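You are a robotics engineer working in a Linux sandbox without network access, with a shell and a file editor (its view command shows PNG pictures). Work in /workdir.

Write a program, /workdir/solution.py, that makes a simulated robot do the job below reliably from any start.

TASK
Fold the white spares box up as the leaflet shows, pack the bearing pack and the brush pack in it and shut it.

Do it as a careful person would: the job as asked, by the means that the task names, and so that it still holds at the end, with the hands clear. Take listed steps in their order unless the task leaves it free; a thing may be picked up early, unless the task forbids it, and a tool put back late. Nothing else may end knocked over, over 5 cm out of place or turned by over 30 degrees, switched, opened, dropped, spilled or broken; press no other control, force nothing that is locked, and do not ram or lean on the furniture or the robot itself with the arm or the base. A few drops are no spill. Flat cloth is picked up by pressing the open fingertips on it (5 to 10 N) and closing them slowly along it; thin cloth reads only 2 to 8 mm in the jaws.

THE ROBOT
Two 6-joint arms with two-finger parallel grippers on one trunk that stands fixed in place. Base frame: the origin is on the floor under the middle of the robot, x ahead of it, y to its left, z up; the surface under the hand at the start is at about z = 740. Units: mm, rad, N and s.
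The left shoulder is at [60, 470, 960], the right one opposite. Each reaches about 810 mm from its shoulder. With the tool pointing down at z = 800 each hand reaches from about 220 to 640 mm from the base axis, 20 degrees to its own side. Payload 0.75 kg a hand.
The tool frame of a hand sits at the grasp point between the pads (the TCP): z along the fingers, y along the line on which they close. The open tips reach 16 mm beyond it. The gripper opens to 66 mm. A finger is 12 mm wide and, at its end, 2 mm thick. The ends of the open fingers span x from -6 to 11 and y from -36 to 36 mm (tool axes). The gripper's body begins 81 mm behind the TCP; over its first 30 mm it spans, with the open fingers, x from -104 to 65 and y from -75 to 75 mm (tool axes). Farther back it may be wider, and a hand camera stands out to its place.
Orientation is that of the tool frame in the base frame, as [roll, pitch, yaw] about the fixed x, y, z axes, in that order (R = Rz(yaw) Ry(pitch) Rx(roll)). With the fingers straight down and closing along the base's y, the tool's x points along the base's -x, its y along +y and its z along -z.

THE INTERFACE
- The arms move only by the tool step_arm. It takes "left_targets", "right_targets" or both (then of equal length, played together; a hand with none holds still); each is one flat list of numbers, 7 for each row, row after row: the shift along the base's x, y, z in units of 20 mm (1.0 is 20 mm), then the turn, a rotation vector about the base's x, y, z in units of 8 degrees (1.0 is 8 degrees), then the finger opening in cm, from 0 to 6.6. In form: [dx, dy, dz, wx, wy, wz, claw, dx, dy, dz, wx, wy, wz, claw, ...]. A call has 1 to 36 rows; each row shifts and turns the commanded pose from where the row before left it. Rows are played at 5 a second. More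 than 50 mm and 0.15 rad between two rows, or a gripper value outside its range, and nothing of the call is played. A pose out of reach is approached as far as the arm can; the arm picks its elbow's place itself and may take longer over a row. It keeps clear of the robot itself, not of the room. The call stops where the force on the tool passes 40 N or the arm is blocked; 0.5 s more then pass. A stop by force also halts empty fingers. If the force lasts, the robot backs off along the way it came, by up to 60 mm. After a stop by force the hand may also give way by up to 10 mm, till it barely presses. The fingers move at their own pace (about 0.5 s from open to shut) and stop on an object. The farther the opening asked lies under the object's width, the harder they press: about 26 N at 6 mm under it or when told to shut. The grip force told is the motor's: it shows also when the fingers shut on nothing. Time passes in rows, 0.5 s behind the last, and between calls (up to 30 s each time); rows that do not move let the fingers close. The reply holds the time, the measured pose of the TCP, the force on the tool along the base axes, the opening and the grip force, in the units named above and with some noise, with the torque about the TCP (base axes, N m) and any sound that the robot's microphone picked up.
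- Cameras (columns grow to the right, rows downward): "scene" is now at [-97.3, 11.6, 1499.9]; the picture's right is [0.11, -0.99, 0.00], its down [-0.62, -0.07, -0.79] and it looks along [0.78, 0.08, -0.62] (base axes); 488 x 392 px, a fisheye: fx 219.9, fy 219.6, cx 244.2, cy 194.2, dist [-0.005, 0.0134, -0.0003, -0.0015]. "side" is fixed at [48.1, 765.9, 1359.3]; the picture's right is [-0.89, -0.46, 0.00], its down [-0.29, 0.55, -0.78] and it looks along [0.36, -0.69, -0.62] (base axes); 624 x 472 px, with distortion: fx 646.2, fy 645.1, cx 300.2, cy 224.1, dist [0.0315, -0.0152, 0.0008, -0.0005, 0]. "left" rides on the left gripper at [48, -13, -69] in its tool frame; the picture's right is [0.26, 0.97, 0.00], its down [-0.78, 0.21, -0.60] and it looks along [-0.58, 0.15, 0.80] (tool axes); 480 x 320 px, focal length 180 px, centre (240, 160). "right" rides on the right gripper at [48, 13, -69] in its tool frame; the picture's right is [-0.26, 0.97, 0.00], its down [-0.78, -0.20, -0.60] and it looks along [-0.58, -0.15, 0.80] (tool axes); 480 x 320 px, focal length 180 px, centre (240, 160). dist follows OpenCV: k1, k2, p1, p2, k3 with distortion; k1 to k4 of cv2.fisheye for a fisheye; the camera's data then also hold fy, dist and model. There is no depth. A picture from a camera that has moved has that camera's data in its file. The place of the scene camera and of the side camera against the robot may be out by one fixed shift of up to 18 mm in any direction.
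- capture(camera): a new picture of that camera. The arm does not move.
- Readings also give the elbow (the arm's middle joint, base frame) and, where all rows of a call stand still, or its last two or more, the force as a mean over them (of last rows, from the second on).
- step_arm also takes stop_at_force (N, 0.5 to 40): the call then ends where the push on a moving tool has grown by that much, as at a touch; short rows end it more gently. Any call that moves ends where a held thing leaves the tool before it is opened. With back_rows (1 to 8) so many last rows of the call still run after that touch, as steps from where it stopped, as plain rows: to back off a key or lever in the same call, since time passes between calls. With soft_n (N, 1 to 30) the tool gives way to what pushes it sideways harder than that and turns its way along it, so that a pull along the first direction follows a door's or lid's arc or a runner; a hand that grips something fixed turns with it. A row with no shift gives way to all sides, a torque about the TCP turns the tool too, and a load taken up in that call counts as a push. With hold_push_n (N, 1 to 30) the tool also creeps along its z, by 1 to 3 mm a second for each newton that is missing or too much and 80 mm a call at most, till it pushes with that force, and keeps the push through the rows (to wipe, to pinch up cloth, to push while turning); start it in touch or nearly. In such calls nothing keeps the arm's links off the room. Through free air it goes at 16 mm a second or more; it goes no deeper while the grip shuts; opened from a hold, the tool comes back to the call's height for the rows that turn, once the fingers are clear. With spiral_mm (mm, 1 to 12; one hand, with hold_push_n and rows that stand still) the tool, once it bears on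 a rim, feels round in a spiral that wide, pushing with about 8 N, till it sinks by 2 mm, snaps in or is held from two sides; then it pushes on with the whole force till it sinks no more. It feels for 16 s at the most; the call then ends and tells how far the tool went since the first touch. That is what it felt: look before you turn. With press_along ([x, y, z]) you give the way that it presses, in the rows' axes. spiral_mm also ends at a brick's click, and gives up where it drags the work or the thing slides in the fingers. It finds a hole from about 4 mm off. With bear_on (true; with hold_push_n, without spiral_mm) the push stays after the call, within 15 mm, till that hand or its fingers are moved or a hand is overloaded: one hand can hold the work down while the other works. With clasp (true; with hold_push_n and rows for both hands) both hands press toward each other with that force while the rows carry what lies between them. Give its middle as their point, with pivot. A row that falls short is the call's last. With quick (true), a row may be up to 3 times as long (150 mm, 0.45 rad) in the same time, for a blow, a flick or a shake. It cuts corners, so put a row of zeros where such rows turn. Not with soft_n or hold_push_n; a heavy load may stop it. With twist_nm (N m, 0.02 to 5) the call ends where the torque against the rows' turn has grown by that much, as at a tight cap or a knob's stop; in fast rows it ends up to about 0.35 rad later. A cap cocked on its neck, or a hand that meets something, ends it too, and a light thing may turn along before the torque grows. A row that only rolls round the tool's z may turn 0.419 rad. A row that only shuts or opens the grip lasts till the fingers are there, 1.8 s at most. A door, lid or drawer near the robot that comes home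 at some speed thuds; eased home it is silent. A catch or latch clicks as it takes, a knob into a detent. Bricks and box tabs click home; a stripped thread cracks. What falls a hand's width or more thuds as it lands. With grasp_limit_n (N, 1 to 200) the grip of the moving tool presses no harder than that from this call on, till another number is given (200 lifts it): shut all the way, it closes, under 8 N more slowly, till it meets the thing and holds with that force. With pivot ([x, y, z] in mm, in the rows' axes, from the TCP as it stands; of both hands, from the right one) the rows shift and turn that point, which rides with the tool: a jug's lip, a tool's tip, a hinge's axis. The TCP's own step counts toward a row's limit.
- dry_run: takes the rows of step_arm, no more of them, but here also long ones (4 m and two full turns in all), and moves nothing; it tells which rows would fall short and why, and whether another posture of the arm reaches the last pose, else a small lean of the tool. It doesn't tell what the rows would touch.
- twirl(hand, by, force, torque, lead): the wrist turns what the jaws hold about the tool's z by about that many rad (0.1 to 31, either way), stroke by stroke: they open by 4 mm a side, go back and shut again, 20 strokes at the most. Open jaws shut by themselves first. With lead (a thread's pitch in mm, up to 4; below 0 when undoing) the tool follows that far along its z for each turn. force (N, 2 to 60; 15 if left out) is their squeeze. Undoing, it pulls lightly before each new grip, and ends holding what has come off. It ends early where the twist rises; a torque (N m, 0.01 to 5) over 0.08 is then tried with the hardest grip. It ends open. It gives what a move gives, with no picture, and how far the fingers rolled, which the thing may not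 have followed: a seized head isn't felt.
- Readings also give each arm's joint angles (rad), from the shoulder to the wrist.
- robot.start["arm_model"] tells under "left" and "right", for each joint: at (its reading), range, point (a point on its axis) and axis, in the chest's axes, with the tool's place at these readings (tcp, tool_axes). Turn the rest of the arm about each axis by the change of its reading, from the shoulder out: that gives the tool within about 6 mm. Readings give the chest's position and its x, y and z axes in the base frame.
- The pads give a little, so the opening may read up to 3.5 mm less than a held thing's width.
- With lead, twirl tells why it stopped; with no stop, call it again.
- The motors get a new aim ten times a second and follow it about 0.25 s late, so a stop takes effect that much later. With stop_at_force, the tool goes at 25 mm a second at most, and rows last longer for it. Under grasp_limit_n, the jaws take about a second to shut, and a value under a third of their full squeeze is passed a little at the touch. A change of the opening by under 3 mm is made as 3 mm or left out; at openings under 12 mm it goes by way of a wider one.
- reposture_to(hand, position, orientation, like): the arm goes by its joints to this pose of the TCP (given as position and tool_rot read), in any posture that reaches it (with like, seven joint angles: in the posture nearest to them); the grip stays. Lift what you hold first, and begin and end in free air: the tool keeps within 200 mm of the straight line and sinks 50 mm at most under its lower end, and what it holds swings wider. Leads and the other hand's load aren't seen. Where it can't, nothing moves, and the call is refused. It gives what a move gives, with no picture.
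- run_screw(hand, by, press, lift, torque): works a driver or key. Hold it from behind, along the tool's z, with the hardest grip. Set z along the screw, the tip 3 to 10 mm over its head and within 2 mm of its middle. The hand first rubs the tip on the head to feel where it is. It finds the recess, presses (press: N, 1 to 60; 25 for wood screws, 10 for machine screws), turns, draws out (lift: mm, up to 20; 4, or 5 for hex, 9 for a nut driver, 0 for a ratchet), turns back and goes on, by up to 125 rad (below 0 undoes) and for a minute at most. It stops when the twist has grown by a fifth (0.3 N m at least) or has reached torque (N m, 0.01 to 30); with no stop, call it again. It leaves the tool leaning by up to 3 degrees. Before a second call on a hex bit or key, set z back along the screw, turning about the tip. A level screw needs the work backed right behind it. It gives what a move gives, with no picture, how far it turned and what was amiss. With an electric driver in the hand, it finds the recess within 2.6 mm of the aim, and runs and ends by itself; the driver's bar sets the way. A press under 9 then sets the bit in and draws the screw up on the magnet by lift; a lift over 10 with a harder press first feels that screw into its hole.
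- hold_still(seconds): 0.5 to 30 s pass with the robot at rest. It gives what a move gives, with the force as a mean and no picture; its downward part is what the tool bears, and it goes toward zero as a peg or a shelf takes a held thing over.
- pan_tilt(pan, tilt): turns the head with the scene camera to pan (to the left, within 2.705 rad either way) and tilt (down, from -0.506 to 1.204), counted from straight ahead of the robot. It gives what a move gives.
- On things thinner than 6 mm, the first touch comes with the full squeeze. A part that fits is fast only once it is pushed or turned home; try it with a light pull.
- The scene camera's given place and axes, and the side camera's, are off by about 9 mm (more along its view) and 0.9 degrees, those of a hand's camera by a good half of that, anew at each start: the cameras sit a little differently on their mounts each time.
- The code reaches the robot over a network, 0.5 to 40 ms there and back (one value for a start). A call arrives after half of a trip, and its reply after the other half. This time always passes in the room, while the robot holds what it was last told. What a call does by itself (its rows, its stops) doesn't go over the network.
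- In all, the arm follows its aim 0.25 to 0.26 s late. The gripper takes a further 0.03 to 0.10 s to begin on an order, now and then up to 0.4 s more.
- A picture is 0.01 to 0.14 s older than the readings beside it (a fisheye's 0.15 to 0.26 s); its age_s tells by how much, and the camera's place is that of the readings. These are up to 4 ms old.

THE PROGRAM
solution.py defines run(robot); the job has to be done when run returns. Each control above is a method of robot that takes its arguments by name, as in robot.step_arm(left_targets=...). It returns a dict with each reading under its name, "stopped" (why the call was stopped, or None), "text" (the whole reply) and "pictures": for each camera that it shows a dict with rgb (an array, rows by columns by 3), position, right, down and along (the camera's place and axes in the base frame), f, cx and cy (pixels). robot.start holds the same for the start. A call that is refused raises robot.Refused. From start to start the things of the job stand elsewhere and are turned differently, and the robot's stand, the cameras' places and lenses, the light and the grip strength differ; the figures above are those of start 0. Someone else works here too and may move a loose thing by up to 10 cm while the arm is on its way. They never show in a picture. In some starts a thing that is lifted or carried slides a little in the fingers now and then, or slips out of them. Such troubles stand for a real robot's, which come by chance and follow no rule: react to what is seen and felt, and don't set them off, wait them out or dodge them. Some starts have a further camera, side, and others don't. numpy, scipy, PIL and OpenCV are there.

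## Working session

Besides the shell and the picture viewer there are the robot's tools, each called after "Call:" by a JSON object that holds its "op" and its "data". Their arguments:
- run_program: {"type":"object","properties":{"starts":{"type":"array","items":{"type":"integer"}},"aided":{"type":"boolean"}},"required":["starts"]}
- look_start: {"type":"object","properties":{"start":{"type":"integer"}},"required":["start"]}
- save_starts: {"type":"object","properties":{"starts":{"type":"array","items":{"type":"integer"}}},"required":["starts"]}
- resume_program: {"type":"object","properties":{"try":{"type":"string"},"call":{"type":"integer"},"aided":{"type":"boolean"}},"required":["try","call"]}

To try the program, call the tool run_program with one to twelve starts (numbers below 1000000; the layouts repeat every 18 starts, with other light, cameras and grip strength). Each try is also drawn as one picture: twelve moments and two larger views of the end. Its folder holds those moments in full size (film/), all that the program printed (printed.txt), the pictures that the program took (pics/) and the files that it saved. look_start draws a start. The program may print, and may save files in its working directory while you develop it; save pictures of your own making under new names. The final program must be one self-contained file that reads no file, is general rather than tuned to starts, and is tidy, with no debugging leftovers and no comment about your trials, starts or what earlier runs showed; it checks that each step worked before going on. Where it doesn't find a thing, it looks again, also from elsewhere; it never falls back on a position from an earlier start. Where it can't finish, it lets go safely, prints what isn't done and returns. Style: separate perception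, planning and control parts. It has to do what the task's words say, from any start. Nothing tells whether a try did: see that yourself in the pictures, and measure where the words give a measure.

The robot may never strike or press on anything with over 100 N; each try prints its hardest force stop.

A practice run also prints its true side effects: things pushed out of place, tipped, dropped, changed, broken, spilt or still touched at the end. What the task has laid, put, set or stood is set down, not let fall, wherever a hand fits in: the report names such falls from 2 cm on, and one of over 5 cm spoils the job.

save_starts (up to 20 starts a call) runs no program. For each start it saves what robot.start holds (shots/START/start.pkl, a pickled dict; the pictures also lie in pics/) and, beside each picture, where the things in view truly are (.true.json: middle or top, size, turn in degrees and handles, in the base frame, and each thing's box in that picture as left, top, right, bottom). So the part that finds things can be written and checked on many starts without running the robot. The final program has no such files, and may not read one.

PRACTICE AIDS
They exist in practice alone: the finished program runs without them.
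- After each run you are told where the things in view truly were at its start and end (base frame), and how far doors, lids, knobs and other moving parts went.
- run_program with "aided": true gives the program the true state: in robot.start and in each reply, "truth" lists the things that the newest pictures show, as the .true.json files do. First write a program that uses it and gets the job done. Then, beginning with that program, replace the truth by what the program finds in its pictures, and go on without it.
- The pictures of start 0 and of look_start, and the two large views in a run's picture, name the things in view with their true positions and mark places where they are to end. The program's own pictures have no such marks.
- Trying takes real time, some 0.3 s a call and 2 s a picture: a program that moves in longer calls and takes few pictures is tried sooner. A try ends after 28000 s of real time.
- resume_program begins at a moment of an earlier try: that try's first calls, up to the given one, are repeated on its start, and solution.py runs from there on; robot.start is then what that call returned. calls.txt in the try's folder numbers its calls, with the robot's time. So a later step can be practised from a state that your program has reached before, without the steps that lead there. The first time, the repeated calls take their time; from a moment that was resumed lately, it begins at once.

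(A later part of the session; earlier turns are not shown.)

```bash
                    if q is None or not point.by_joints and np.abs(q - first).max() > 2:
                        return -np.inf
                    least = min(least, self.joint_margin(side, q))
                    if point.push is not None and point.push[2] < -5 and self.table:
                        least = min(least, tip_of(tool_pose(side, q))[0] - self.table.near - 12)
                    if least < enough:
                        return least
                    for share in (0.5, 0.75, 1) if point.by_joints else (1,):
                        state[side] = (first + share * (q - first), grip if point.grip is None else point.grip)
                        stages.append((side, dict(state)))
        for side, state in stages:
            moving, still = (self.hand(name, *state[name]) for name in (side, other(side)))
            least = min(least, self.room_margin(moving), self.gap_between(moving, still) - 4)
            if least < enough:
                break
        return least

    def choose(self, variants, frame, enough=0.0):
        """The first of these manoeuvres that has enough margin, or None."""
        return next((moves for moves in variants if self.margin(moves, frame, enough) >= enough), None)

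    def stands_well(self, box, needs, spare=0.0):
        """Whether the box is on the table with these points of it, and clear of what stands there."""
        support = apply(box.pose, [(*point, 0) for point in [(-55, -80), (-55, 80), *needs]])
        return (support[:, 0].min() >= self.table.near + spare
                and self.table.room_behind(np.vstack(box.corners())) >= 10 + spare)

    def station(self, variants, box, wish, needs, yaws_deg):
        """The box's pose nearest to the wished place at which one of the manoeuvres goes with ease."""
        shifts = sorted(itertools.product(range(-30, 136, 15), range(-120, 121, 15), yaws_deg),
                        key=lambda s: s[0] ** 2 + s[1] ** 2 + (3 * (s[2] - yaws_deg[0])) ** 2)
        for enough in (8.0, 3.0):
            for x, y, yaw_deg in shifts:
                pose = flat_pose(wish[0] + x, wish[1] + y, np.radians(yaw_deg), box.pose[2, 3])
                if self.stands_well(Box(pose, box.angles), needs, enough) and self.choose(variants, pose, enough):
                    return pose
        return None

    def viewpoints(self, side, distances, leans_deg, rolls_deg, focus, swing_deg=0.0):
        """Tool poses whose camera has the focus in the middle of what the fingers leave free."""
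        heading = np.arctan2(*(focus - SHOULDERS[side])[1::-1])
        sight = CAMERA_MOUNTS[side][:3, :3] @ unit([0, -85, 180])
        for distance, lean, roll in itertools.product(distances, leans_deg, rolls_deg):
            rotation = (turn(Z * heading) @ turn(-Y * np.radians(lean)) @ turn(X * np.radians(swing_deg))
                        @ turn(Z * np.radians(roll)) @ DOWN)
            yield make_pose(rotation, focus - rotation @ (CAMERA_MOUNTS[side][:3, 3] + distance * sight))

    def best_viewpoint(self, choices, box, targets):
        """Of these (side, tool pose), the safe one that shows most of the targets, and largest."""
        def worth(choice):
            side, pose = choice
            local = apply(inverse(pose @ CAMERA_MOUNTS[side]), targets)
            across, down = (local[:, :2] / np.maximum(local[:, 2:], 1) * 180).T
            free = (np.abs(across) < 230) & (down > -152) & (down < np.interp(np.abs(across), [70, 170], [-28, 5]))
            return (free / np.linalg.norm(local, axis=1) ** 0.5).sum()

        rim = box.rim_points()
        for side, pose in sorted(choices, key=worth, reverse=True):
            q = self.hands[side].joints_for(pose)
            if q is not None and self.joint_margin(side, q) > 5:
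                hand = self.hand(side, q, 66)
                if self.room_margin(hand) > 20 and outside_blocks(hand[1], apply(inverse(pose), rim)).min() > 45 \
                        and tip_of(pose)[2] > TABLE_Z + 65:
                    return side, pose
        return None
EOF
cat > src/e_job.py <<'EOF'


# ------------------------------------------------------------------------------------------------
# The job: looking, acting and checking, step by step
# ------------------------------------------------------------------------------------------------

HEAD_PAN, HEAD_TILT = 0.15, 0.85
# For each look at the flat blank: the distance, the tool's lean, swing and roll, and the spot on the blank.
CALIBRATION_LOOKS = ((350, 5, 0, 60, 30), (260, 12, 0, 50, 60), (220, 30, 20, -60, -60), (220, 30, -20, -10, 100),
                     (210, 5, 15, 40, -100), (210, 35, 0, 80, 0), (190, 10, -15, 10, -80))
PACK_PLACES = {"bearing pack": -16.0, "brush pack": 39.0}
TRIES = 4


class Job:
    def __init__(self, robot):
        self.robot = robot
        self.hands = Hands(robot)
        self.planner = Planner(self.hands)
        self.box = None
        self.scene_pose = None

    # Moving

    def perform(self, moves, frame=None):
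        """Plays a manoeuvre, given in this frame or else in the box's, and checks it move by move."""
        for move in moves:
            placed = {side: [point.placed(self.box.pose if frame is None else frame) for point in path]
                      for side, path in move.paths.items()}
            options = {"grasp_limit_n": move.squeeze} if move.squeeze else None
            if not self.hands.move(move.free, options, **placed):
                raise Failure("a move was stopped")
            for side in placed:
                arm = self.hands[side]
                if move.exact:
                    arm.settle_aim(0.8)
                    self.hands.close_in([side])
                if move.lag and arm.lag > move.lag:
                    raise Failure(f"the {side} hand met something")
                if move.width and not move.width[0] <= arm.width <= move.width[1]:
                    raise Failure(f"the {side} hand doesn't hold what it should")
                if move.confirm:
                    self.confirm(side)
            if move.wait:
                self.hands.wait(move.wait)

    def go_to_rest(self, *sides):
        for side in sorted(sides, key=lambda side: -tip_of(self.hands[side].target)[2]):
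            if np.linalg.norm(step_between(self.hands[side].target, RESTS[side].pose)) > 3:
                self.perform(rest(side), np.eye(4))

    def let_go(self):
        """Takes the pressure off, opens the jaws where they hold something and draws the hands back."""
        for side in sorted(SIDES, key=lambda side: np.linalg.norm(self.hands[side].push)):
            arm = self.hands[side]
            if tip_of(arm.pose)[2] < TABLE_Z + 230:
                grip = min(arm.width + 16, 66) if arm.width > 0.5 else 0
                self.hands.move(False, **{side: Waypoint(grip=grip, push=np.zeros(3), rows=3)})
                arm.restart()
                ways = [unit(Z - arm.pose[:3, 2]) * 100, -arm.pose[:3, 2] * 80, Z * 70]
                points = [shifted(Waypoint(arm.pose), way) for way in ways]
                reachable = [point for point in points if arm.joints_for(point.pose, arm.q) is not None]
                self.hands.move(True, **{side: reachable[:1] or Waypoint()})
            self.go_to_rest(side)

    # Looking

    def view(self, camera):
        picture = self.robot.capture(camera=camera)["pictures"][camera]
        if camera == "scene":
            view = View(picture, self.scene_pose)
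        else:
            arm = self.hands[camera]
            view = View(picture, true_camera_pose(camera, arm.q, arm.calibration))
        if self.scene_pose is not None:
            view.balance_on(self.box)
            for side in SIDES:
                arm = self.hands[side]
                blocks = hand_blocks(side, arm.width)
                view.blank_out(apply(arm.pose, block_points(blocks[5:] if side == camera else blocks)))
        return view

    def find_blank(self):
        """Looks for the flat blank with the head, turning it further if need be."""
        start = Box(flat_pose(420, 100, 0, TABLE_Z))
        for pan in (HEAD_PAN, HEAD_PAN + 0.5, HEAD_PAN - 0.5):
            self.robot.pan_tilt(pan=pan, tilt=HEAD_TILT)
            self.box, match = find_box(self.view("scene"), start, np.radians(np.arange(-180, 180, 4)))
            if match > 0.45:
                return
        raise Failure("the flat box isn't to be seen")

    def sight_blank(self, side, look, first):
        """Shows the blank to a hand's camera; gives the sighting, or None if the blank doesn't fit."""
        distance, lean, swing, roll, spot = look
        sign = 1 if side == "left" else -1
        foci = [apply(self.box.pose, (x, spot + 40 * sign + y, 0)) for x in (-90, -40, 10) for y in range(-160, 161, 40)]
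        choices = [(side, pose) for focus in foci
                   for pose in self.planner.viewpoints(side, [distance], [lean], [roll * sign], focus, swing * sign)]
        choice = self.planner.best_viewpoint(choices, self.box, self.box.rim_points())
        if choice is None:
            return None
        self.perform([by(side, Waypoint(choice[1], 66, by_joints=True), free=True)], np.eye(4))
        view, box = self.view(side), self.box
        if first:
            box = find_box(view, box, yaw_of(box.pose) + np.radians(np.arange(-15, 16, 3)))[0]
        fit = Fit([view], box, 1e-3, {}, 14 if first else 8)
        if not fit.good:
            return None
        return side, self.hands[side].q.copy(), inverse(box.pose) @ view.pose, fit.camera_information()

    def calibrate_arms(self):
        """Learns where the hands truly are from looks at the flat blank; tells if it lay still."""
        self.find_blank()
        before, sightings = self.box.pose, []
        for side in SIDES:
            for look in CALIBRATION_LOOKS:
                sighting = self.sight_blank(side, look, sum(seen[0] == side for seen in sightings) < 1)
                if sighting:
                    sightings.append(sighting)
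                    pose, calibrations, misses = calibrate(
                        sightings, self.box.pose, {name: self.hands[name].calibration for name in SIDES})
                    self.box = Box(pose)
                    for name in SIDES:
                        self.hands[name].calibration = calibrations[name]
            self.go_to_rest(side)
        known = self.box
        self.find_blank()
        moved = np.linalg.norm(step_between(before, self.box.pose) * [1, 1, 1, 100, 100, 100]) > 12
        if moved or any(sum(seen[0] == side for seen in sightings) < 4 for side in SIDES) or misses.max() > 12:
            return False
        view = self.view("scene")
        view.pose = known.pose @ inverse(self.box.pose) @ view.pose if False else view.pose
        view.pose = nudged(view.pose, np.r_[known.pose[:3, 3] - self.box.pose[:3, 3], 0, 0, 0])
        self.box = known
        Fit([view], known, 1e-3, {}, 6)
        self.scene_pose = view.pose
        view.balance_on(known)
        self.planner.table = Table(view, known)
        return True

    def get_bearings(self):
        self.hands.move(**{side: RESTS[side].changed(grip=66) for side in SIDES})
        if not any(self.calibrate_arms() for _ in range(3)):
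            raise Failure("the hands' cameras can't make out the flat box")

    def close_view(self, names, skip=0):
        """A view of the box from a hand, with the named panels well in it."""
        everything = self.box.rim_points()
        special = self.box.rim_points(names) if names else everything
        targets = np.vstack([everything[::3], special[np.linspace(0, len(special) - 1, 200).astype(int)]])
        focus = targets.mean(0)
        choices = [(side, pose) for side in SIDES for pose in self.planner.viewpoints(
            side, (250 + 50 * skip, 320 + 50 * skip), (0, 12, 24, 36), range(-180, 180, 20), focus)]
        choice = self.planner.best_viewpoint(choices, self.box, targets)
        if choice is None:
            raise Failure("no hand gets a view of the box")
        side, pose = choice
        self.go_to_rest(other(side))
        self.perform([by(side, Waypoint(pose, 66, by_joints=True), free=True)], np.eye(4))
        return self.view(side)

    def fit_box(self, views, unsure, place_spread):
        """Fits the box to the views. unsure names the folds that may lie anywhere in a range."""
        spreads = {name: 2.0 for name, angle in self.box.angles.items() if angle}
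        box = Fit(views, self.box, place_spread, {**spreads, **dict.fromkeys(unsure, 4.0)}, 0.3).box
        box = self.box.__class__(box.pose, self.box.angles)
        for name, (low, high) in unsure.items():
            box = box.folded({name: best_fold(views, box, name, np.arange(low, high + 1, 3.0))})
        return Fit(views, box, 4, {**spreads, **dict.fromkeys(unsure, 5.0)}, 0.5)

    def look(self, unsure=None):
        """Brings the box's place and folds up to date; searches the table if it isn't where it was."""
        unsure = unsure or {}
        for attempt in range(3):
            if attempt:
                self.go_to_rest(*SIDES)
                yaws = yaw_of(self.box.pose) + np.radians(np.arange(-48, 49, 4))
                view = self.view("scene")
                self.box = find_box(view, self.box, yaws)[0]
                self.box = self.fit_box([view], unsure, 8).box
            fit = self.fit_box([self.close_view(list(unsure), max(attempt - 1, 0))], unsure, 12)
            if fit.good:
                self.box = fit.box
                return
        raise Failure("the box can't be made out")

    def confirm(self, side):
        """Checks from a hovering hand that the box is still in its place."""
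        spreads = {name: 1.5 for name, angle in self.box.angles.items() if angle}
        fit = Fit([self.view(side)], self.box, 1.5, spreads, 0.3)
        if fit.opposing > 15 and fit.opposing > fit.agreeing:
            raise Failure("the box isn't where it was")
        if fit.good:
            self.box = Box(fit.box.pose, self.box.angles)

    def locate_pack(self, name):
        """A pack's rough pose, from the head or else from the right hand flown over the table."""
        table = self.planner.table
        bounds = (table.near - 60, table.right - 20), (760, 450)
        self.go_to_rest(*SIDES)
        pose = find_pack(self.view("scene"), name, *bounds, 3.0)
        for y in (-300, -150, 0):
            if pose is None:
                self.perform([by("right", aim((360, y, 980), slanted(X, 12), X, grip=66, by_joints=True), free=True)],
                             np.eye(4))
                pose = find_pack(self.view("right"), name, *bounds, 2.0)
        if pose is None:
            raise Failure(f"the {name} isn't to be seen")
        return pose

    # Placing the box

    def shift_box(self, goal):
        """Drags or carries the box toward a pose."""
        motion = inverse(self.box.pose) @ goal
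        if min(self.box.angles["left side"], self.box.angles["right side"]) > 70:
            spots = [(x, y) for x in (-81.5, 81.5) for y in (0, 35, -35)]
            manoeuvre = carry_box
        else:
            spots = [(0, 40), (0, -40), (-40, 60), (40, 60), (-40, -60), (40, -60)]
            manoeuvre = slide_blank
        for share in (1, 0.5):
            part = nudged(np.eye(4), share * step_between(np.eye(4), motion))
            moves = self.planner.choose((manoeuvre(side, spot, flip, part) for spot in spots
                                         for side in SIDES for flip in (1, -1)), self.box.pose, 3)
            if moves:
                self.go_to_rest(other(next(iter(moves[0].paths))))
                self.perform(moves)
                self.box = Box(self.box.pose @ part, self.box.angles)
                return self.look()
        raise Failure("the box is out of reach")

    def work(self, variants, wish, needs=()):
        """Does one of the manoeuvres, after bringing the box to where that is possible."""
        for _ in range(5):
            moves = self.planner.stands_well(self.box, needs) and self.planner.choose(variants, self.box.pose)
            if moves:
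                self.go_to_rest(other(next(iter(moves[0].paths))))
                return self.perform(moves)
            flat = min(self.box.angles["left side"], self.box.angles["right side"]) <= 70
            yaw_deg = np.degrees(yaw_of(self.box.pose))
            goal = flat and self.planner.station(variants, self.box, wish, needs, [yaw_deg])
            if goal is None or goal is False:
                goal = self.planner.station(variants, self.box, wish, needs, [0, 10, -10, 20, -20, 30, -30])
            if goal is None:
                raise Failure("there is no place on the table where the hands can do it")
            self.clear_packs()
            self.shift_box(goal)
        raise Failure("the box doesn't get to its place")

    def achieve(self, what, done, attempt, unsure):
        """Repeats an attempt till a look shows that it has worked."""
        trouble = "it didn't stay"
        for count in range(TRIES):
            if done():
                return
            try:
                attempt(count)
            except Failure as failure:
                trouble = failure
                self.let_go()
            self.look(unsure)
        if not done():
            raise Failure(f"{what}: {trouble}")

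    # The steps

    def lift(self, name, wish):
        flap = FLAPS[name]
        edge = flap.place(15 - flap.depth, 0)[:2]

        def attempt(count):
            self.work([lift_flap(flap, flip, 43 + 3 * count) for flip in self.flips(flap)], wish, [edge])
            self.box = self.box.folded({name: 23})

        self.achieve(f"the {name} doesn't lift", lambda: self.box.angles[name] > 13, attempt, {name: (0, 45)})

    @staticmethod
    def flips(flap):
        return (-1, 1) if flap.inward[0] < 0 else (1, -1)

    def fold(self, name, wish, wanted_deg, slack_deg):
        flap, top = FLAPS[name], wanted_deg / CREASE_KEEPS

        def attempt(count):
            nonlocal top
            now = self.box.angles[name]
            if now > wanted_deg / 2:
                top = min(top + (wanted_deg - now) / CREASE_KEEPS, 168)
            self.work([fold_flap(flap, flip, now, top) for flip in self.flips(flap)], wish)
            self.box = self.box.folded({name: wanted_deg})

        self.lift(name, wish)
        self.achieve(f"the {name} doesn't stay up", lambda: self.box.angles[name] > wanted_deg - slack_deg,
                     attempt, {name: (0, 111)})

    def fold_ear(self, name, wish, wanted_deg):
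        def attempt(count):
            flips = (1, -1) if "front" in name else (-1, 1)
            top = wanted_deg / CREASE_KEEPS + 4 * count
            self.work([turn_ear(name, flip, self.box.angles[name], top) for flip in flips], wish)
            self.box = self.box.folded({name: wanted_deg})

        self.achieve(f"the {name} doesn't stay in", lambda: self.box.angles[name] > wanted_deg - 8,
                     attempt, {name: (-15, 111)})

    def fold_front(self):
        def attempt(count):
            self.work([close_front(self.box.angles, 25 + 2 * count)], (400, 25))
            locked = self.hands.clicks > clicks
            self.box = self.box.folded(dict(zip(names, (90, 88, 92) if locked else (52, 34, 71))))

        names, clicks = ("front wall", "wall top", "inner wall"), self.hands.clicks
        self.achieve("the front wall doesn't lock", lambda: self.box.angles["front wall"] > 80,
                     attempt, {"front wall": (0, 96)})

    def fold_back_wall(self):
        def attempt(count):
            self.work([raise_back_wall(self.box.angles)], (385, -30))
            self.box = self.box.folded({"back wall": 41, "lid": 4})

        self.achieve("the back wall doesn't come up", lambda: self.box.angles["back wall"] > 30,
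                     attempt, {"back wall": (0, 66), "lid": (-9, 45)})

    def fold_box(self):
        for side in SIDES:
            self.fold(f"{side} side", (400, 85), 86, 7)
        self.lift("inner wall", (400, -30))
        for side in SIDES:
            self.fold_ear(f"{side} front ear", (400, -30), 89)
        for side in SIDES:
            self.fold_ear(f"{side} back ear", (400, 30), 92)
        self.fold_front()
        self.fold("lid flap", (392, -130), 69, 7)
        for side in SIDES:
            self.fold(f"{side} lid wing", (392, -130), 93, 4)
        self.fold_back_wall()

    def hover_over_pack(self, name, pose, goal):
        """Follows a pack with the right hand's camera till it is right under the hand."""
        for _ in range(4):
            flip = max((1, -1), key=lambda flip: min(20, self.planner.margin(
                [by("right", over_pack(pose, flip, 140, by_joints=True))] + move_pack(name, pose, goal, flip, 60),
                np.eye(4), -50)))
            self.perform([by("right", over_pack(pose, flip, 140, grip=66, by_joints=True), free=True)], np.eye(4))
            seen = find_pack(self.view("right"), name, pose[:2, 3] - 170, pose[:2, 3] + 170, 1.0, pose[2, 3])
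            if seen is None:
                raise Failure(f"the {name} isn't where it was")
            if seen[:3, 0] @ pose[:3, 0] < 0:
                seen = seen @ flat_pose(0, 0, np.pi, 0)
            step, pose = step_between(pose, seen), seen
            if np.linalg.norm(step[:3]) < 14 and abs(step[5]) < 0.2:
                return pose, flip
        raise Failure(f"the {name} doesn't lie still")

    def carry_pack(self, name, pose, goal, height):
        if goal[:3, 0] @ pose[:3, 0] < 0:
            goal = goal @ flat_pose(0, 0, np.pi, 0)
        pose, flip = self.hover_over_pack(name, pose, goal)
        self.perform(move_pack(name, pose, goal, flip, height), np.eye(4))

    def clear_packs(self):
        """Lays the packs aside where they would be in the way of the folding."""
        table = self.planner.table
        if self.box.angles["back wall"] > 30:
            return
        aside = max(table.right + 80, -360)
        places = [np.array([max(table.near + 75, 310) + 135 * k, aside]) for k in range(3)]
        for _ in range(2 * TRIES):
            self.go_to_rest(*SIDES)
            poses = {name: self.locate_pack(name) for name in PACK_SIZES}
            waiting = [name for name in poses if poses[name][1, 3] > aside + 45]
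            if not waiting:
                return
            name = min(waiting, key=lambda name: poses[name][1, 3])
            others = [pose[:2, 3] for key, pose in poses.items() if key != name]
            place = next(place for place in places if np.linalg.norm(place - others[0]) > 110)
            try:
                self.carry_pack(name, poses[name], flat_pose(*place, 0, TABLE_Z), 35)
            except Failure:
                self.let_go()
        raise Failure("the packs can't be laid aside")

    def is_packed(self, name):
        """Looks into the box for a pack."""
        middle = self.box.pose[:2, 3]
        pose = find_pack(self.close_view(["floor"]), name, middle - 130, middle + 130, 1.5, TABLE_Z + BOARD)
        if pose is None:
            return False
        corners = apply(inverse(self.box.pose) @ pose, cuboid_corners(PACK_SIZES[name]))
        return np.abs(corners[:, :2]).max() < 70

    def pack(self, name):
        def attempt(count):
            pose = self.locate_pack(name)
            goal = self.box.pose @ flat_pose(0, PACK_PLACES[name], 0, BOARD)
            self.carry_pack(name, pose, goal, 90)

        self.achieve(f"the {name} doesn't get into the box", lambda: self.is_packed(name), attempt, {})

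    def lid_angle(self):
        return self.box.angles["back wall"] + self.box.angles["lid"]

    def shut(self):
        def attempt(count):
            if self.lid_angle() > 165:
                self.work([press_lid(side, flip) for side in SIDES for flip in (1, -1)], (385, -30))
            else:
                self.work([shut_lid(self.box.angles)], (385, -30))
            self.box = self.box.folded({"back wall": 89, "lid": 90, "lid flap": 90})

        self.achieve("the lid doesn't stay shut", lambda: self.lid_angle() > 177, attempt, {"lid": (30, 96)})

    def stages(self):
        return [("finding the box", self.get_bearings), ("laying the packs aside", self.clear_packs),
                ("folding the box", self.fold_box),
                *((f"packing the {name}", lambda name=name: self.pack(name)) for name in PACK_SIZES),
                ("shutting the box", self.shut)]


def run(robot):
    job = Job(robot)
    stages = job.stages()
    for index, (_, stage) in enumerate(stages):
        try:
            stage()
        except (Failure, robot.Refused) as failure:
            print(f"Not done: {', '.join(name for name, _ in stages[index:])} ({failure}).")
            job.let_go()
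            return
    job.go_to_rest(*SIDES)
EOF
```

```text
(no output)
```

```bash
cd /workdir && ls -la . src dev old runs | head -120 && wc -l src/* && cat src/a_geometry.py src/a_model.py
```

```text
.:
total 44
drwxr-xr-x 10 agent agent 4096 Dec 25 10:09 .
drwxr-xr-x 22 root  root  4096 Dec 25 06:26 ..
drwxr-xr-x  3 agent agent 4096 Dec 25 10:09 dev
drwxr-xr-x  3 agent agent 4096 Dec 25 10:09 old
drwxr-xr-x  2 agent agent 4096 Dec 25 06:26 pics
drwxr-xr-x 44 agent agent 4096 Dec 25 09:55 runs
drwxr-xr-x 20 agent agent 4096 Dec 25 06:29 shots
-rw-r--r--  1 agent agent 1118 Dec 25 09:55 solution.py
drwxr-xr-x  2 agent agent 4096 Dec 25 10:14 src
drwxr-xr-x  3 agent agent 4096 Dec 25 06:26 start0
drwxr-xr-x  2 agent agent 4096 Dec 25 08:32 tmp

dev:
total 84
drwxr-xr-x  3 agent agent  4096 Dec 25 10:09 .
drwxr-xr-x 10 agent agent  4096 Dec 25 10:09 ..
drwxr-xr-x  2 agent agent  4096 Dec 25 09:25 __pycache__
-rw-r--r--  1 agent agent  1815 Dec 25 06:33 camlib.py
-rw-r--r--  1 agent agent  2367 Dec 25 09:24 clear.py
-rw-r--r--  1 agent agent   103 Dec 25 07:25 dry.py
-rw-r--r--  1 agent agent  4306 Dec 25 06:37 explib.py
-rw-r--r--  1 agent agent  1075 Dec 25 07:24 grip.py
-rw-r--r--  1 agent agent 21566 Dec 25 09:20 harness.py
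-rw-r--r--  1 agent agent  1793 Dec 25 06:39 kin.py
-rwxr-xr-x  1 agent agent   172 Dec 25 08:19 lg.sh
-rw-r--r--  1 agent agent   168 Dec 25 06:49 lib.py
-rw-r--r--  1 agent agent  1075 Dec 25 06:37 mont.py
-rw-r--r--  1 agent agent  1019 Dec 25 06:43 plot.py
-rw-r--r--  1 agent agent  1430 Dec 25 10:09 t_track.py

old:
total 40
drwxr-xr-x  3 agent agent  4096 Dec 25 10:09 .
drwxr-xr-x 10 agent agent  4096 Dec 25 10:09 ..
-rw-r--r--  1 agent agent  2367 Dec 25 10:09 clear.py
-rw-r--r--  1 agent agent 21566 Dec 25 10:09 harness.py
drwxr-xr-x  2 agent agent  4096 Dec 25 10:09 src_v1

runs:
total 176
drwxr-xr-x 44 agent agent 4096 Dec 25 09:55 .
drwxr-xr-x 10 agent agent 4096 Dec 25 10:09 ..
drwxr-xr-x  3 agent agent 4096 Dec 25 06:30 002_start4
drwxr-xr-x  4 agent agent 4096 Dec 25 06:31 003_start0
drwxr-xr-x  4 agent agent 4096 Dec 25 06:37 004_start0
drwxr-xr-x  4 agent agent 4096 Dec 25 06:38 005_start7
drwxr-xr-x  4 agent agent 4096 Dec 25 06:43 006_start3
drwxr-xr-x  4 agent agent 4096 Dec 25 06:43 006_start8
drwxr-xr-x  4 agent agent 4096 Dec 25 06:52 007_start7
drwxr-xr-x  4 agent agent 4096 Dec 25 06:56 008_start7
drwxr-xr-x  4 agent agent 4096 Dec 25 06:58 009_start7
drwxr-xr-x  4 agent agent 4096 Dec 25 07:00 010_start7
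drwxr-xr-x  4 agent agent 4096 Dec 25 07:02 011_start7
drwxr-xr-x  4 agent agent 4096 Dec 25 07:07 012_start7
drwxr-xr-x  4 agent agent 4096 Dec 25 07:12 013_start7
drwxr-xr-x  4 agent agent 4096 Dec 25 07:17 014_start7
drwxr-xr-x  3 agent agent 4096 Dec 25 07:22 015_start7
drwxr-xr-x  3 agent agent 4096 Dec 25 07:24 016_start7
drwxr-xr-x  4 agent agent 4096 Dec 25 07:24 017_start7
drwxr-xr-x  4 agent agent 4096 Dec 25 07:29 018_start7
drwxr-xr-x  4 agent agent 4096 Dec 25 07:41 019_start7
drwxr-xr-x  4 agent agent 4096 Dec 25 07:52 020_start7
drwxr-xr-x  4 agent agent 4096 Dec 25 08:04 021_start7
drwxr-xr-x  4 agent agent 4096 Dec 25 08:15 022_start7
drwxr-xr-x  4 agent agent 4096 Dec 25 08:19 023_start7
drwxr-xr-x  4 agent agent 4096 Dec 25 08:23 024_start7
drwxr-xr-x  4 agent agent 4096 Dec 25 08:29 025_start7
drwxr-xr-x  4 agent agent 4096 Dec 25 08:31 026_start7
drwxr-xr-x  4 agent agent 4096 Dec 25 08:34 027_start7
drwxr-xr-x  4 agent agent 4096 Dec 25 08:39 028_start7
drwxr-xr-x  4 agent agent 4096 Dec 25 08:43 029_start7
drwxr-xr-x  4 agent agent 4096 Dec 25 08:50 030_start7
drwxr-xr-x  4 agent agent 4096 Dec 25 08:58 031_start7
drwxr-xr-x  4 agent agent 4096 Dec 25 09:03 032_start7
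drwxr-xr-x  4 agent agent 4096 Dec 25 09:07 033_start7
drwxr-xr-x  4 agent agent 4096 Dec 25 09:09 034_start7
drwxr-xr-x  4 agent agent 4096 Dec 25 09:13 035_start7
drwxr-xr-x  4 agent agent 4096 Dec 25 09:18 036_start7
drwxr-xr-x  4 agent agent 4096 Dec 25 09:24 037_start7
drwxr-xr-x  4 agent agent 4096 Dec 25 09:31 038_start7
drwxr-xr-x  4 agent agent 4096 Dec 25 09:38 039_start7
drwxr-xr-x  4 agent agent 4096 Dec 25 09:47 040_start7
drwxr-xr-x  4 agent agent 4096 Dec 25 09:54 041_start7
drwxr-xr-x  4 agent agent 4096 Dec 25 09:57 042_start7

src:
total 104
drwxr-xr-x  2 agent agent  4096 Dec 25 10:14 .
drwxr-xr-x 10 agent agent  4096 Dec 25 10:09 ..
-rw-r--r--  1 agent agent  4747 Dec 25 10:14 a_geometry.py
-rw-r--r--  1 agent agent  6831 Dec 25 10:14 a_model.py
-rw-r--r--  1 agent agent 19027 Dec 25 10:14 b_perception.py
-rw-r--r--  1 agent agent  9446 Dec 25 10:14 c_control.py
-rw-r--r--  1 agent agent 23681 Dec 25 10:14 d_planning.py
-rw-r--r--  1 agent agent 20778 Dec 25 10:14 e_job.py
  133 src/a_geometry.py
  146 src/a_model.py
  366 src/b_perception.py
  203 src/c_control.py
  449 src/d_planning.py
  432 src/e_job.py
 1729 total
"""Folds the white spares box, packs the bearing pack and the brush pack in it and shuts it.

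Units are mm, rad and N; names that end in _deg and the box's fold angles are in degrees.
The box frame has its origin on the table under the middle of the box's floor, with x toward
the box's right side, y toward its lid and z up.
"""
import copy
import itertools

import cv2
import numpy as np
from scipy.ndimage import map_coordinates
from scipy.optimize import least_squares
from scipy.spatial.transform import Rotation

SIDES = ("left", "right")
X, Y, Z = np.eye(3)


class Failure(Exception):
    """A step of the job that could not be done."""


# ------------------------------------------------------------------------------------------------
# Geometry and arm kinematics
# ------------------------------------------------------------------------------------------------

def unit(vector):
    vector = np.asarray(vector, float)
    return vector / np.linalg.norm(vector)


def turn(rotvec):
    return cv2.Rodrigues(np.asarray(rotvec, float))[0]


def rotvec_of(matrix):
    return Rotation.from_matrix(matrix).as_rotvec()


def wrap(angle):
    return (angle + np.pi) % (2 * np.pi) - np.pi


def make_pose(rotation=np.eye(3), position=(0, 0, 0)):
    pose = np.eye(4)
    pose[:3, :3], pose[:3, 3] = rotation, position
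    return pose


def inverse(pose):
    return make_pose(pose[:3, :3].T, -pose[:3, :3].T @ pose[:3, 3])


def apply(pose, points):
    return np.asarray(points, float) @ pose[:3, :3].T + pose[:3, 3]


def nudged(pose, step):
    """The pose shifted by step[:3] and turned about its own origin by the vector step[3:]."""
    return make_pose(turn(step[3:]) @ pose[:3, :3], pose[:3, 3] + step[:3])


def step_between(start, end):
    return np.r_[end[:3, 3] - start[:3, 3], rotvec_of(end[:3, :3] @ start[:3, :3].T)]


def flat_pose(x, y, yaw, z):
    return make_pose(turn(Z * yaw), (x, y, z))


def yaw_of(pose):
    return np.arctan2(pose[1, 0], pose[0, 0])


SHOULDERS = {"left": np.array([60.0, 470.0, 960.0]), "right": np.array([60.0, -470.0, 960.0])}
JOINT_SIGNS = {"left": np.array([-1, 1, 1, -1, 1, -1]), "right": np.ones(6)}
JOINT_LOW = np.array([-3.054, -1.815, 0.035, -3.054, -1.832, -3.054])
JOINT_HIGH = np.array([3.054, 1.221, 3.106, 3.054, 2.199, 3.054])
UPPER_ARM, FOREARM, HAND_LENGTH = np.array([60.0, 0.0, 300.0]), 300.0, 199.8
TOOL_AXES = np.array([[0.0, 0.0, 1.0], [0.0, 1.0, 0.0], [-1.0, 0.0, 0.0]])
TIP_REACH = 16.0


def arm_chain(side, q):
    """The tool's pose, and each joint's axis and a point on it."""
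    shoulder = SHOULDERS[side]
    waist = turn(Z * q[0])
    elbow = shoulder + waist @ turn(Y * q[1]) @ UPPER_ARM
    forearm = waist @ turn(Y * (q[1] + q[2] - np.pi / 2))
    wrist = elbow + forearm[:, 0] * FOREARM
    rolled = forearm @ turn(X * q[3])
    tool = rolled @ turn(Y * q[4]) @ turn(X * q[5]) @ TOOL_AXES
    axes = np.array([Z, waist[:, 1], waist[:, 1], forearm[:, 0], rolled[:, 1], tool[:, 2]])
    points = np.array([shoulder, shoulder, elbow, wrist, wrist, wrist])
    return make_pose(tool, wrist + tool[:, 2] * HAND_LENGTH), axes, points


def tool_pose(side, q):
    return arm_chain(side, q)[0]


def joint_angles(side, pose, like=None):
    """Inverse kinematics with the elbow up; None where the wrist is out of reach."""
    wrist = pose[:3, 3] - pose[:3, 2] * HAND_LENGTH - SHOULDERS[side]
    upper, out, far = np.linalg.norm(UPPER_ARM), np.hypot(*wrist[:2]), np.linalg.norm(wrist)
    cosine = (upper ** 2 + far ** 2 - FOREARM ** 2) / (2 * upper * far)
    if abs(cosine) > 1:
        return None
    heading = np.arctan2(wrist[1], wrist[0])
    rise = np.arctan2(wrist[2], out) + np.arccos(cosine)
    lean = np.pi / 2 - rise - np.arctan2(UPPER_ARM[0], UPPER_ARM[2])
    dip = -np.arctan2(wrist[2] - upper * np.sin(rise), out - upper * np.cos(rise))
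    rest = (turn(Z * heading) @ turn(Y * dip)).T @ pose[:3, :3] @ TOOL_AXES.T
    q = np.array([heading, lean, dip - lean + np.pi / 2, np.arctan2(rest[1, 0], -rest[2, 0]),
                  np.arccos(np.clip(rest[0, 0], -1, 1)), np.arctan2(rest[0, 1], rest[0, 2])])
    if like is not None:
        flipped = np.r_[q[:3], wrap(q[3] + np.pi), -q[4], wrap(q[5] + np.pi)]
        if np.abs(flipped - like).sum() < np.abs(q - like).sum():
            return flipped
    return q


def tip_pose(tip, along, across):
    """The tool's pose with the fingertips at tip, the fingers along one way and closing across."""
    along = unit(along)
    across = unit(across - along * np.dot(across, along))
    rotation = np.column_stack([np.cross(across, along), across, along])
    return make_pose(rotation, np.asarray(tip, float) - TIP_REACH * along)


def tip_of(pose):
    return pose[:3, 3] + TIP_REACH * pose[:3, 2]


# ------------------------------------------------------------------------------------------------
# Models of the box, the packs and the hands
# ------------------------------------------------------------------------------------------------

TABLE_Z, BOARD = 740.0, 2.9
PACK_SIZES = {"bearing pack": np.array([100.0, 48.0, 17.0]), "brush pack": np.array([84.0, 42.0, 17.0])}


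def mirrored(half):
    return half + [(-x, y) for x, y in half[::-1]]


class Panel:
    """One panel of the blank: its outline when flat, and the crease that joins it to its parent."""

    def __init__(self, parent, hinge, outward, outline, flip=(1, 1)):
        self.parent = parent
        self.hinge = np.r_[np.multiply(hinge, flip), BOARD / 2]
        self.outward = np.r_[np.multiply(outward, flip), 0.0]
        self.axis = np.cross(self.outward, Z)
        self.outline = np.multiply(outline, flip, dtype=float)[::flip[0] * flip[1]]
        self.depth = ((self.outline - self.hinge[:2]) @ self.outward[:2]).max()
        self.sides = np.roll(self.outline, -1, 0) - self.outline
        self.normals = np.c_[self.sides[:, 1], -self.sides[:, 0]] / np.linalg.norm(self.sides, axis=1)[:, None]
        self.limits = (self.outline * self.normals).sum(1)

    def outside(self, points):
        """How far points of the flat blank lie outside the panel; negative inside."""
        return (points[..., :2] @ self.normals.T - self.limits).max(-1)


def blank_panels():
    """All panels, parents first. Outlines are convex and run counter-clockwise."""
    panels = {"floor": Panel(None, (0, 0), (1, 0), mirrored([(81.5, -81.6), (81.5, 81.6)]))}
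    for name, hinge, outward, parent, half in (
            ("front wall", -81.6, -1, "floor", [(83, -136.7), (83, -81.6)]),
            ("wall top", -136.7, -1, "front wall", [(79.5, -143.4), (79.5, -136.7)]),
            ("inner wall", -143.4, -1, "wall top", [(76.5, -198), (79.5, -143.4)]),
            ("back wall", 81.6, 1, "floor", [(82, 81.6), (82, 136.5)]),
            ("lid", 136.5, 1, "back wall", [(77, 136.5), (77, 290)]),
            ("lid flap", 290, 1, "lid", [(73.5, 290), (61.5, 338)])):
        panels[name] = Panel(parent, (0, hinge), (0, outward), mirrored(half))
    for side, x in (("left", -1), ("right", 1)):
        panels[f"{side} side"] = Panel(
            "floor", (81.5, 0), (1, 0), [(81.5, -79.5), (137.5, -79.5), (137.5, 79.5), (81.5, 79.5)], (x, 1))
        panels[f"{side} lid wing"] = Panel(
            "lid", (77, 214), (1, 0),
            [(77, 143), (90, 149), (100, 158), (112, 175), (124.5, 196), (124.5, 266), (77, 285)], (x, 1))
        panels[f"{side} tab"] = Panel(
            "inner wall", (44, -198), (0, -1), [(29, -201.5), (60, -201.5), (62, -198), (27, -198)], (x, 1))
        for end, y in (("front", -1), ("back", 1)):
            panels[f"{side} {end} ear"] = Panel(
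                f"{side} side", (110, 78.3), (0, 1),
                [(85, 78.3), (135.5, 78.3), (135.5, 119), (125.5, 139), (85, 139)], (x, y))
    return panels


PANELS = blank_panels()


def lineage(name):
    """The panel and all panels between it and the floor."""
    return [name] + lineage(PANELS[name].parent) if name else []


def panel_poses(angles):
    """For each panel, the motion in the box frame that takes it from flat to these fold angles."""
    poses = {None: np.eye(4)}
    for name, panel in PANELS.items():
        poses[name] = poses[panel.parent]
        if angles.get(name):
            rotation = turn(panel.axis * np.radians(angles[name]))
            poses[name] = poses[name] @ make_pose(rotation, panel.hinge - rotation @ panel.hinge)
    return poses


class Rim:
    """Points along a panel's outline, with their outward normals and whether the board is cut there."""

    def __init__(self, name, spacing=6.0):
        panel, points, normals = PANELS[name], [], []
        for start, side, normal in zip(panel.outline, panel.sides, panel.normals):
            length = np.linalg.norm(side)
            if length > 8:
                shares = np.linspace(3, length - 3, max(2, int(length / spacing))) / length
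                points += [np.r_[start + share * side, 0] for share in shares]
                normals += [np.r_[normal, 0]] * len(shares)
        self.points, self.normals = np.array(points), np.array(normals)
        beyond = self.points + 1.5 * self.normals
        self.cut = np.all([other.outside(beyond) > 0 for other in PANELS.values()], axis=0)


RIMS = {name: Rim(name) for name in PANELS}


class Box:
    """Where the box stands and how far each of its creases is folded."""

    def __init__(self, pose, angles=()):
        self.pose, self.angles = pose, dict.fromkeys(PANELS, 0.0)
        self.angles.update(angles)

    def folded(self, angles):
        return Box(self.pose, {**self.angles, **angles})

    def corners(self):
        """Each panel's corners in the base frame."""
        poses = panel_poses(self.angles)
        return [apply(self.pose @ poses[name], np.c_[panel.outline, np.full(len(panel.outline), BOARD)])
                for name, panel in PANELS.items()]

    def rim_points(self, names=PANELS):
        poses = panel_poses(self.angles)
        return np.vstack([apply(self.pose @ poses[name], RIMS[name].points + Z * BOARD) for name in names])


def cuboid_corners(size):
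    """The corners of a cuboid that stands centred on the origin."""
    return np.array(list(itertools.product((-0.5, 0.5), (-0.5, 0.5), (0, 1)))) * size


def hand_blocks(side, opening):
    """Blocks that enclose a hand, as (low corner, high corner) in the tool frame."""
    camera = -13 if side == "left" else 13
    blocks = [((-20, -77, 90), (28, 77, 116)), ((20, camera - 14, 83), (64, camera + 14, 112)),
              ((-42, -24, 100), (24, 24, 152)), ((-118, -26, 114), (-42, 26, 156)),
              ((-32, -32, 152), (32, 32, 235))]
    for low, high in ((0, 8), (8, 18), (18, 32), (32, 50), (50, 90)):
        middle = (low + high) / 2
        wide, inner, outer = 6 + 0.33 * middle, opening / 2 + 0.085 * middle, opening / 2 + 2 + min(middle / 2, 25)
        blocks += [((-wide, inner, low), (wide, outer, high)), ((-wide, -outer, low), (wide, -inner, high))]
    return np.sort(np.array(blocks, float) * [1, 1, -1] + [0, 0, TIP_REACH], axis=1)


def outside_blocks(blocks, points):
    """The distance from each point to the nearest block; negative inside."""
    beyond = np.maximum(blocks[:, 0] - points[..., None, :], points[..., None, :] - blocks[:, 1])
    return (np.linalg.norm(np.maximum(beyond, 0), axis=-1) + np.minimum(beyond.max(-1), 0)).min(-1)


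def block_points(blocks):
    """For each block, its corners and the middles between them."""
    shares = np.array(list(itertools.product((0, 0.5, 1), repeat=3)))
    return blocks[:, None, 0] + shares * (blocks[:, None, 1] - blocks[:, None, 0])
```

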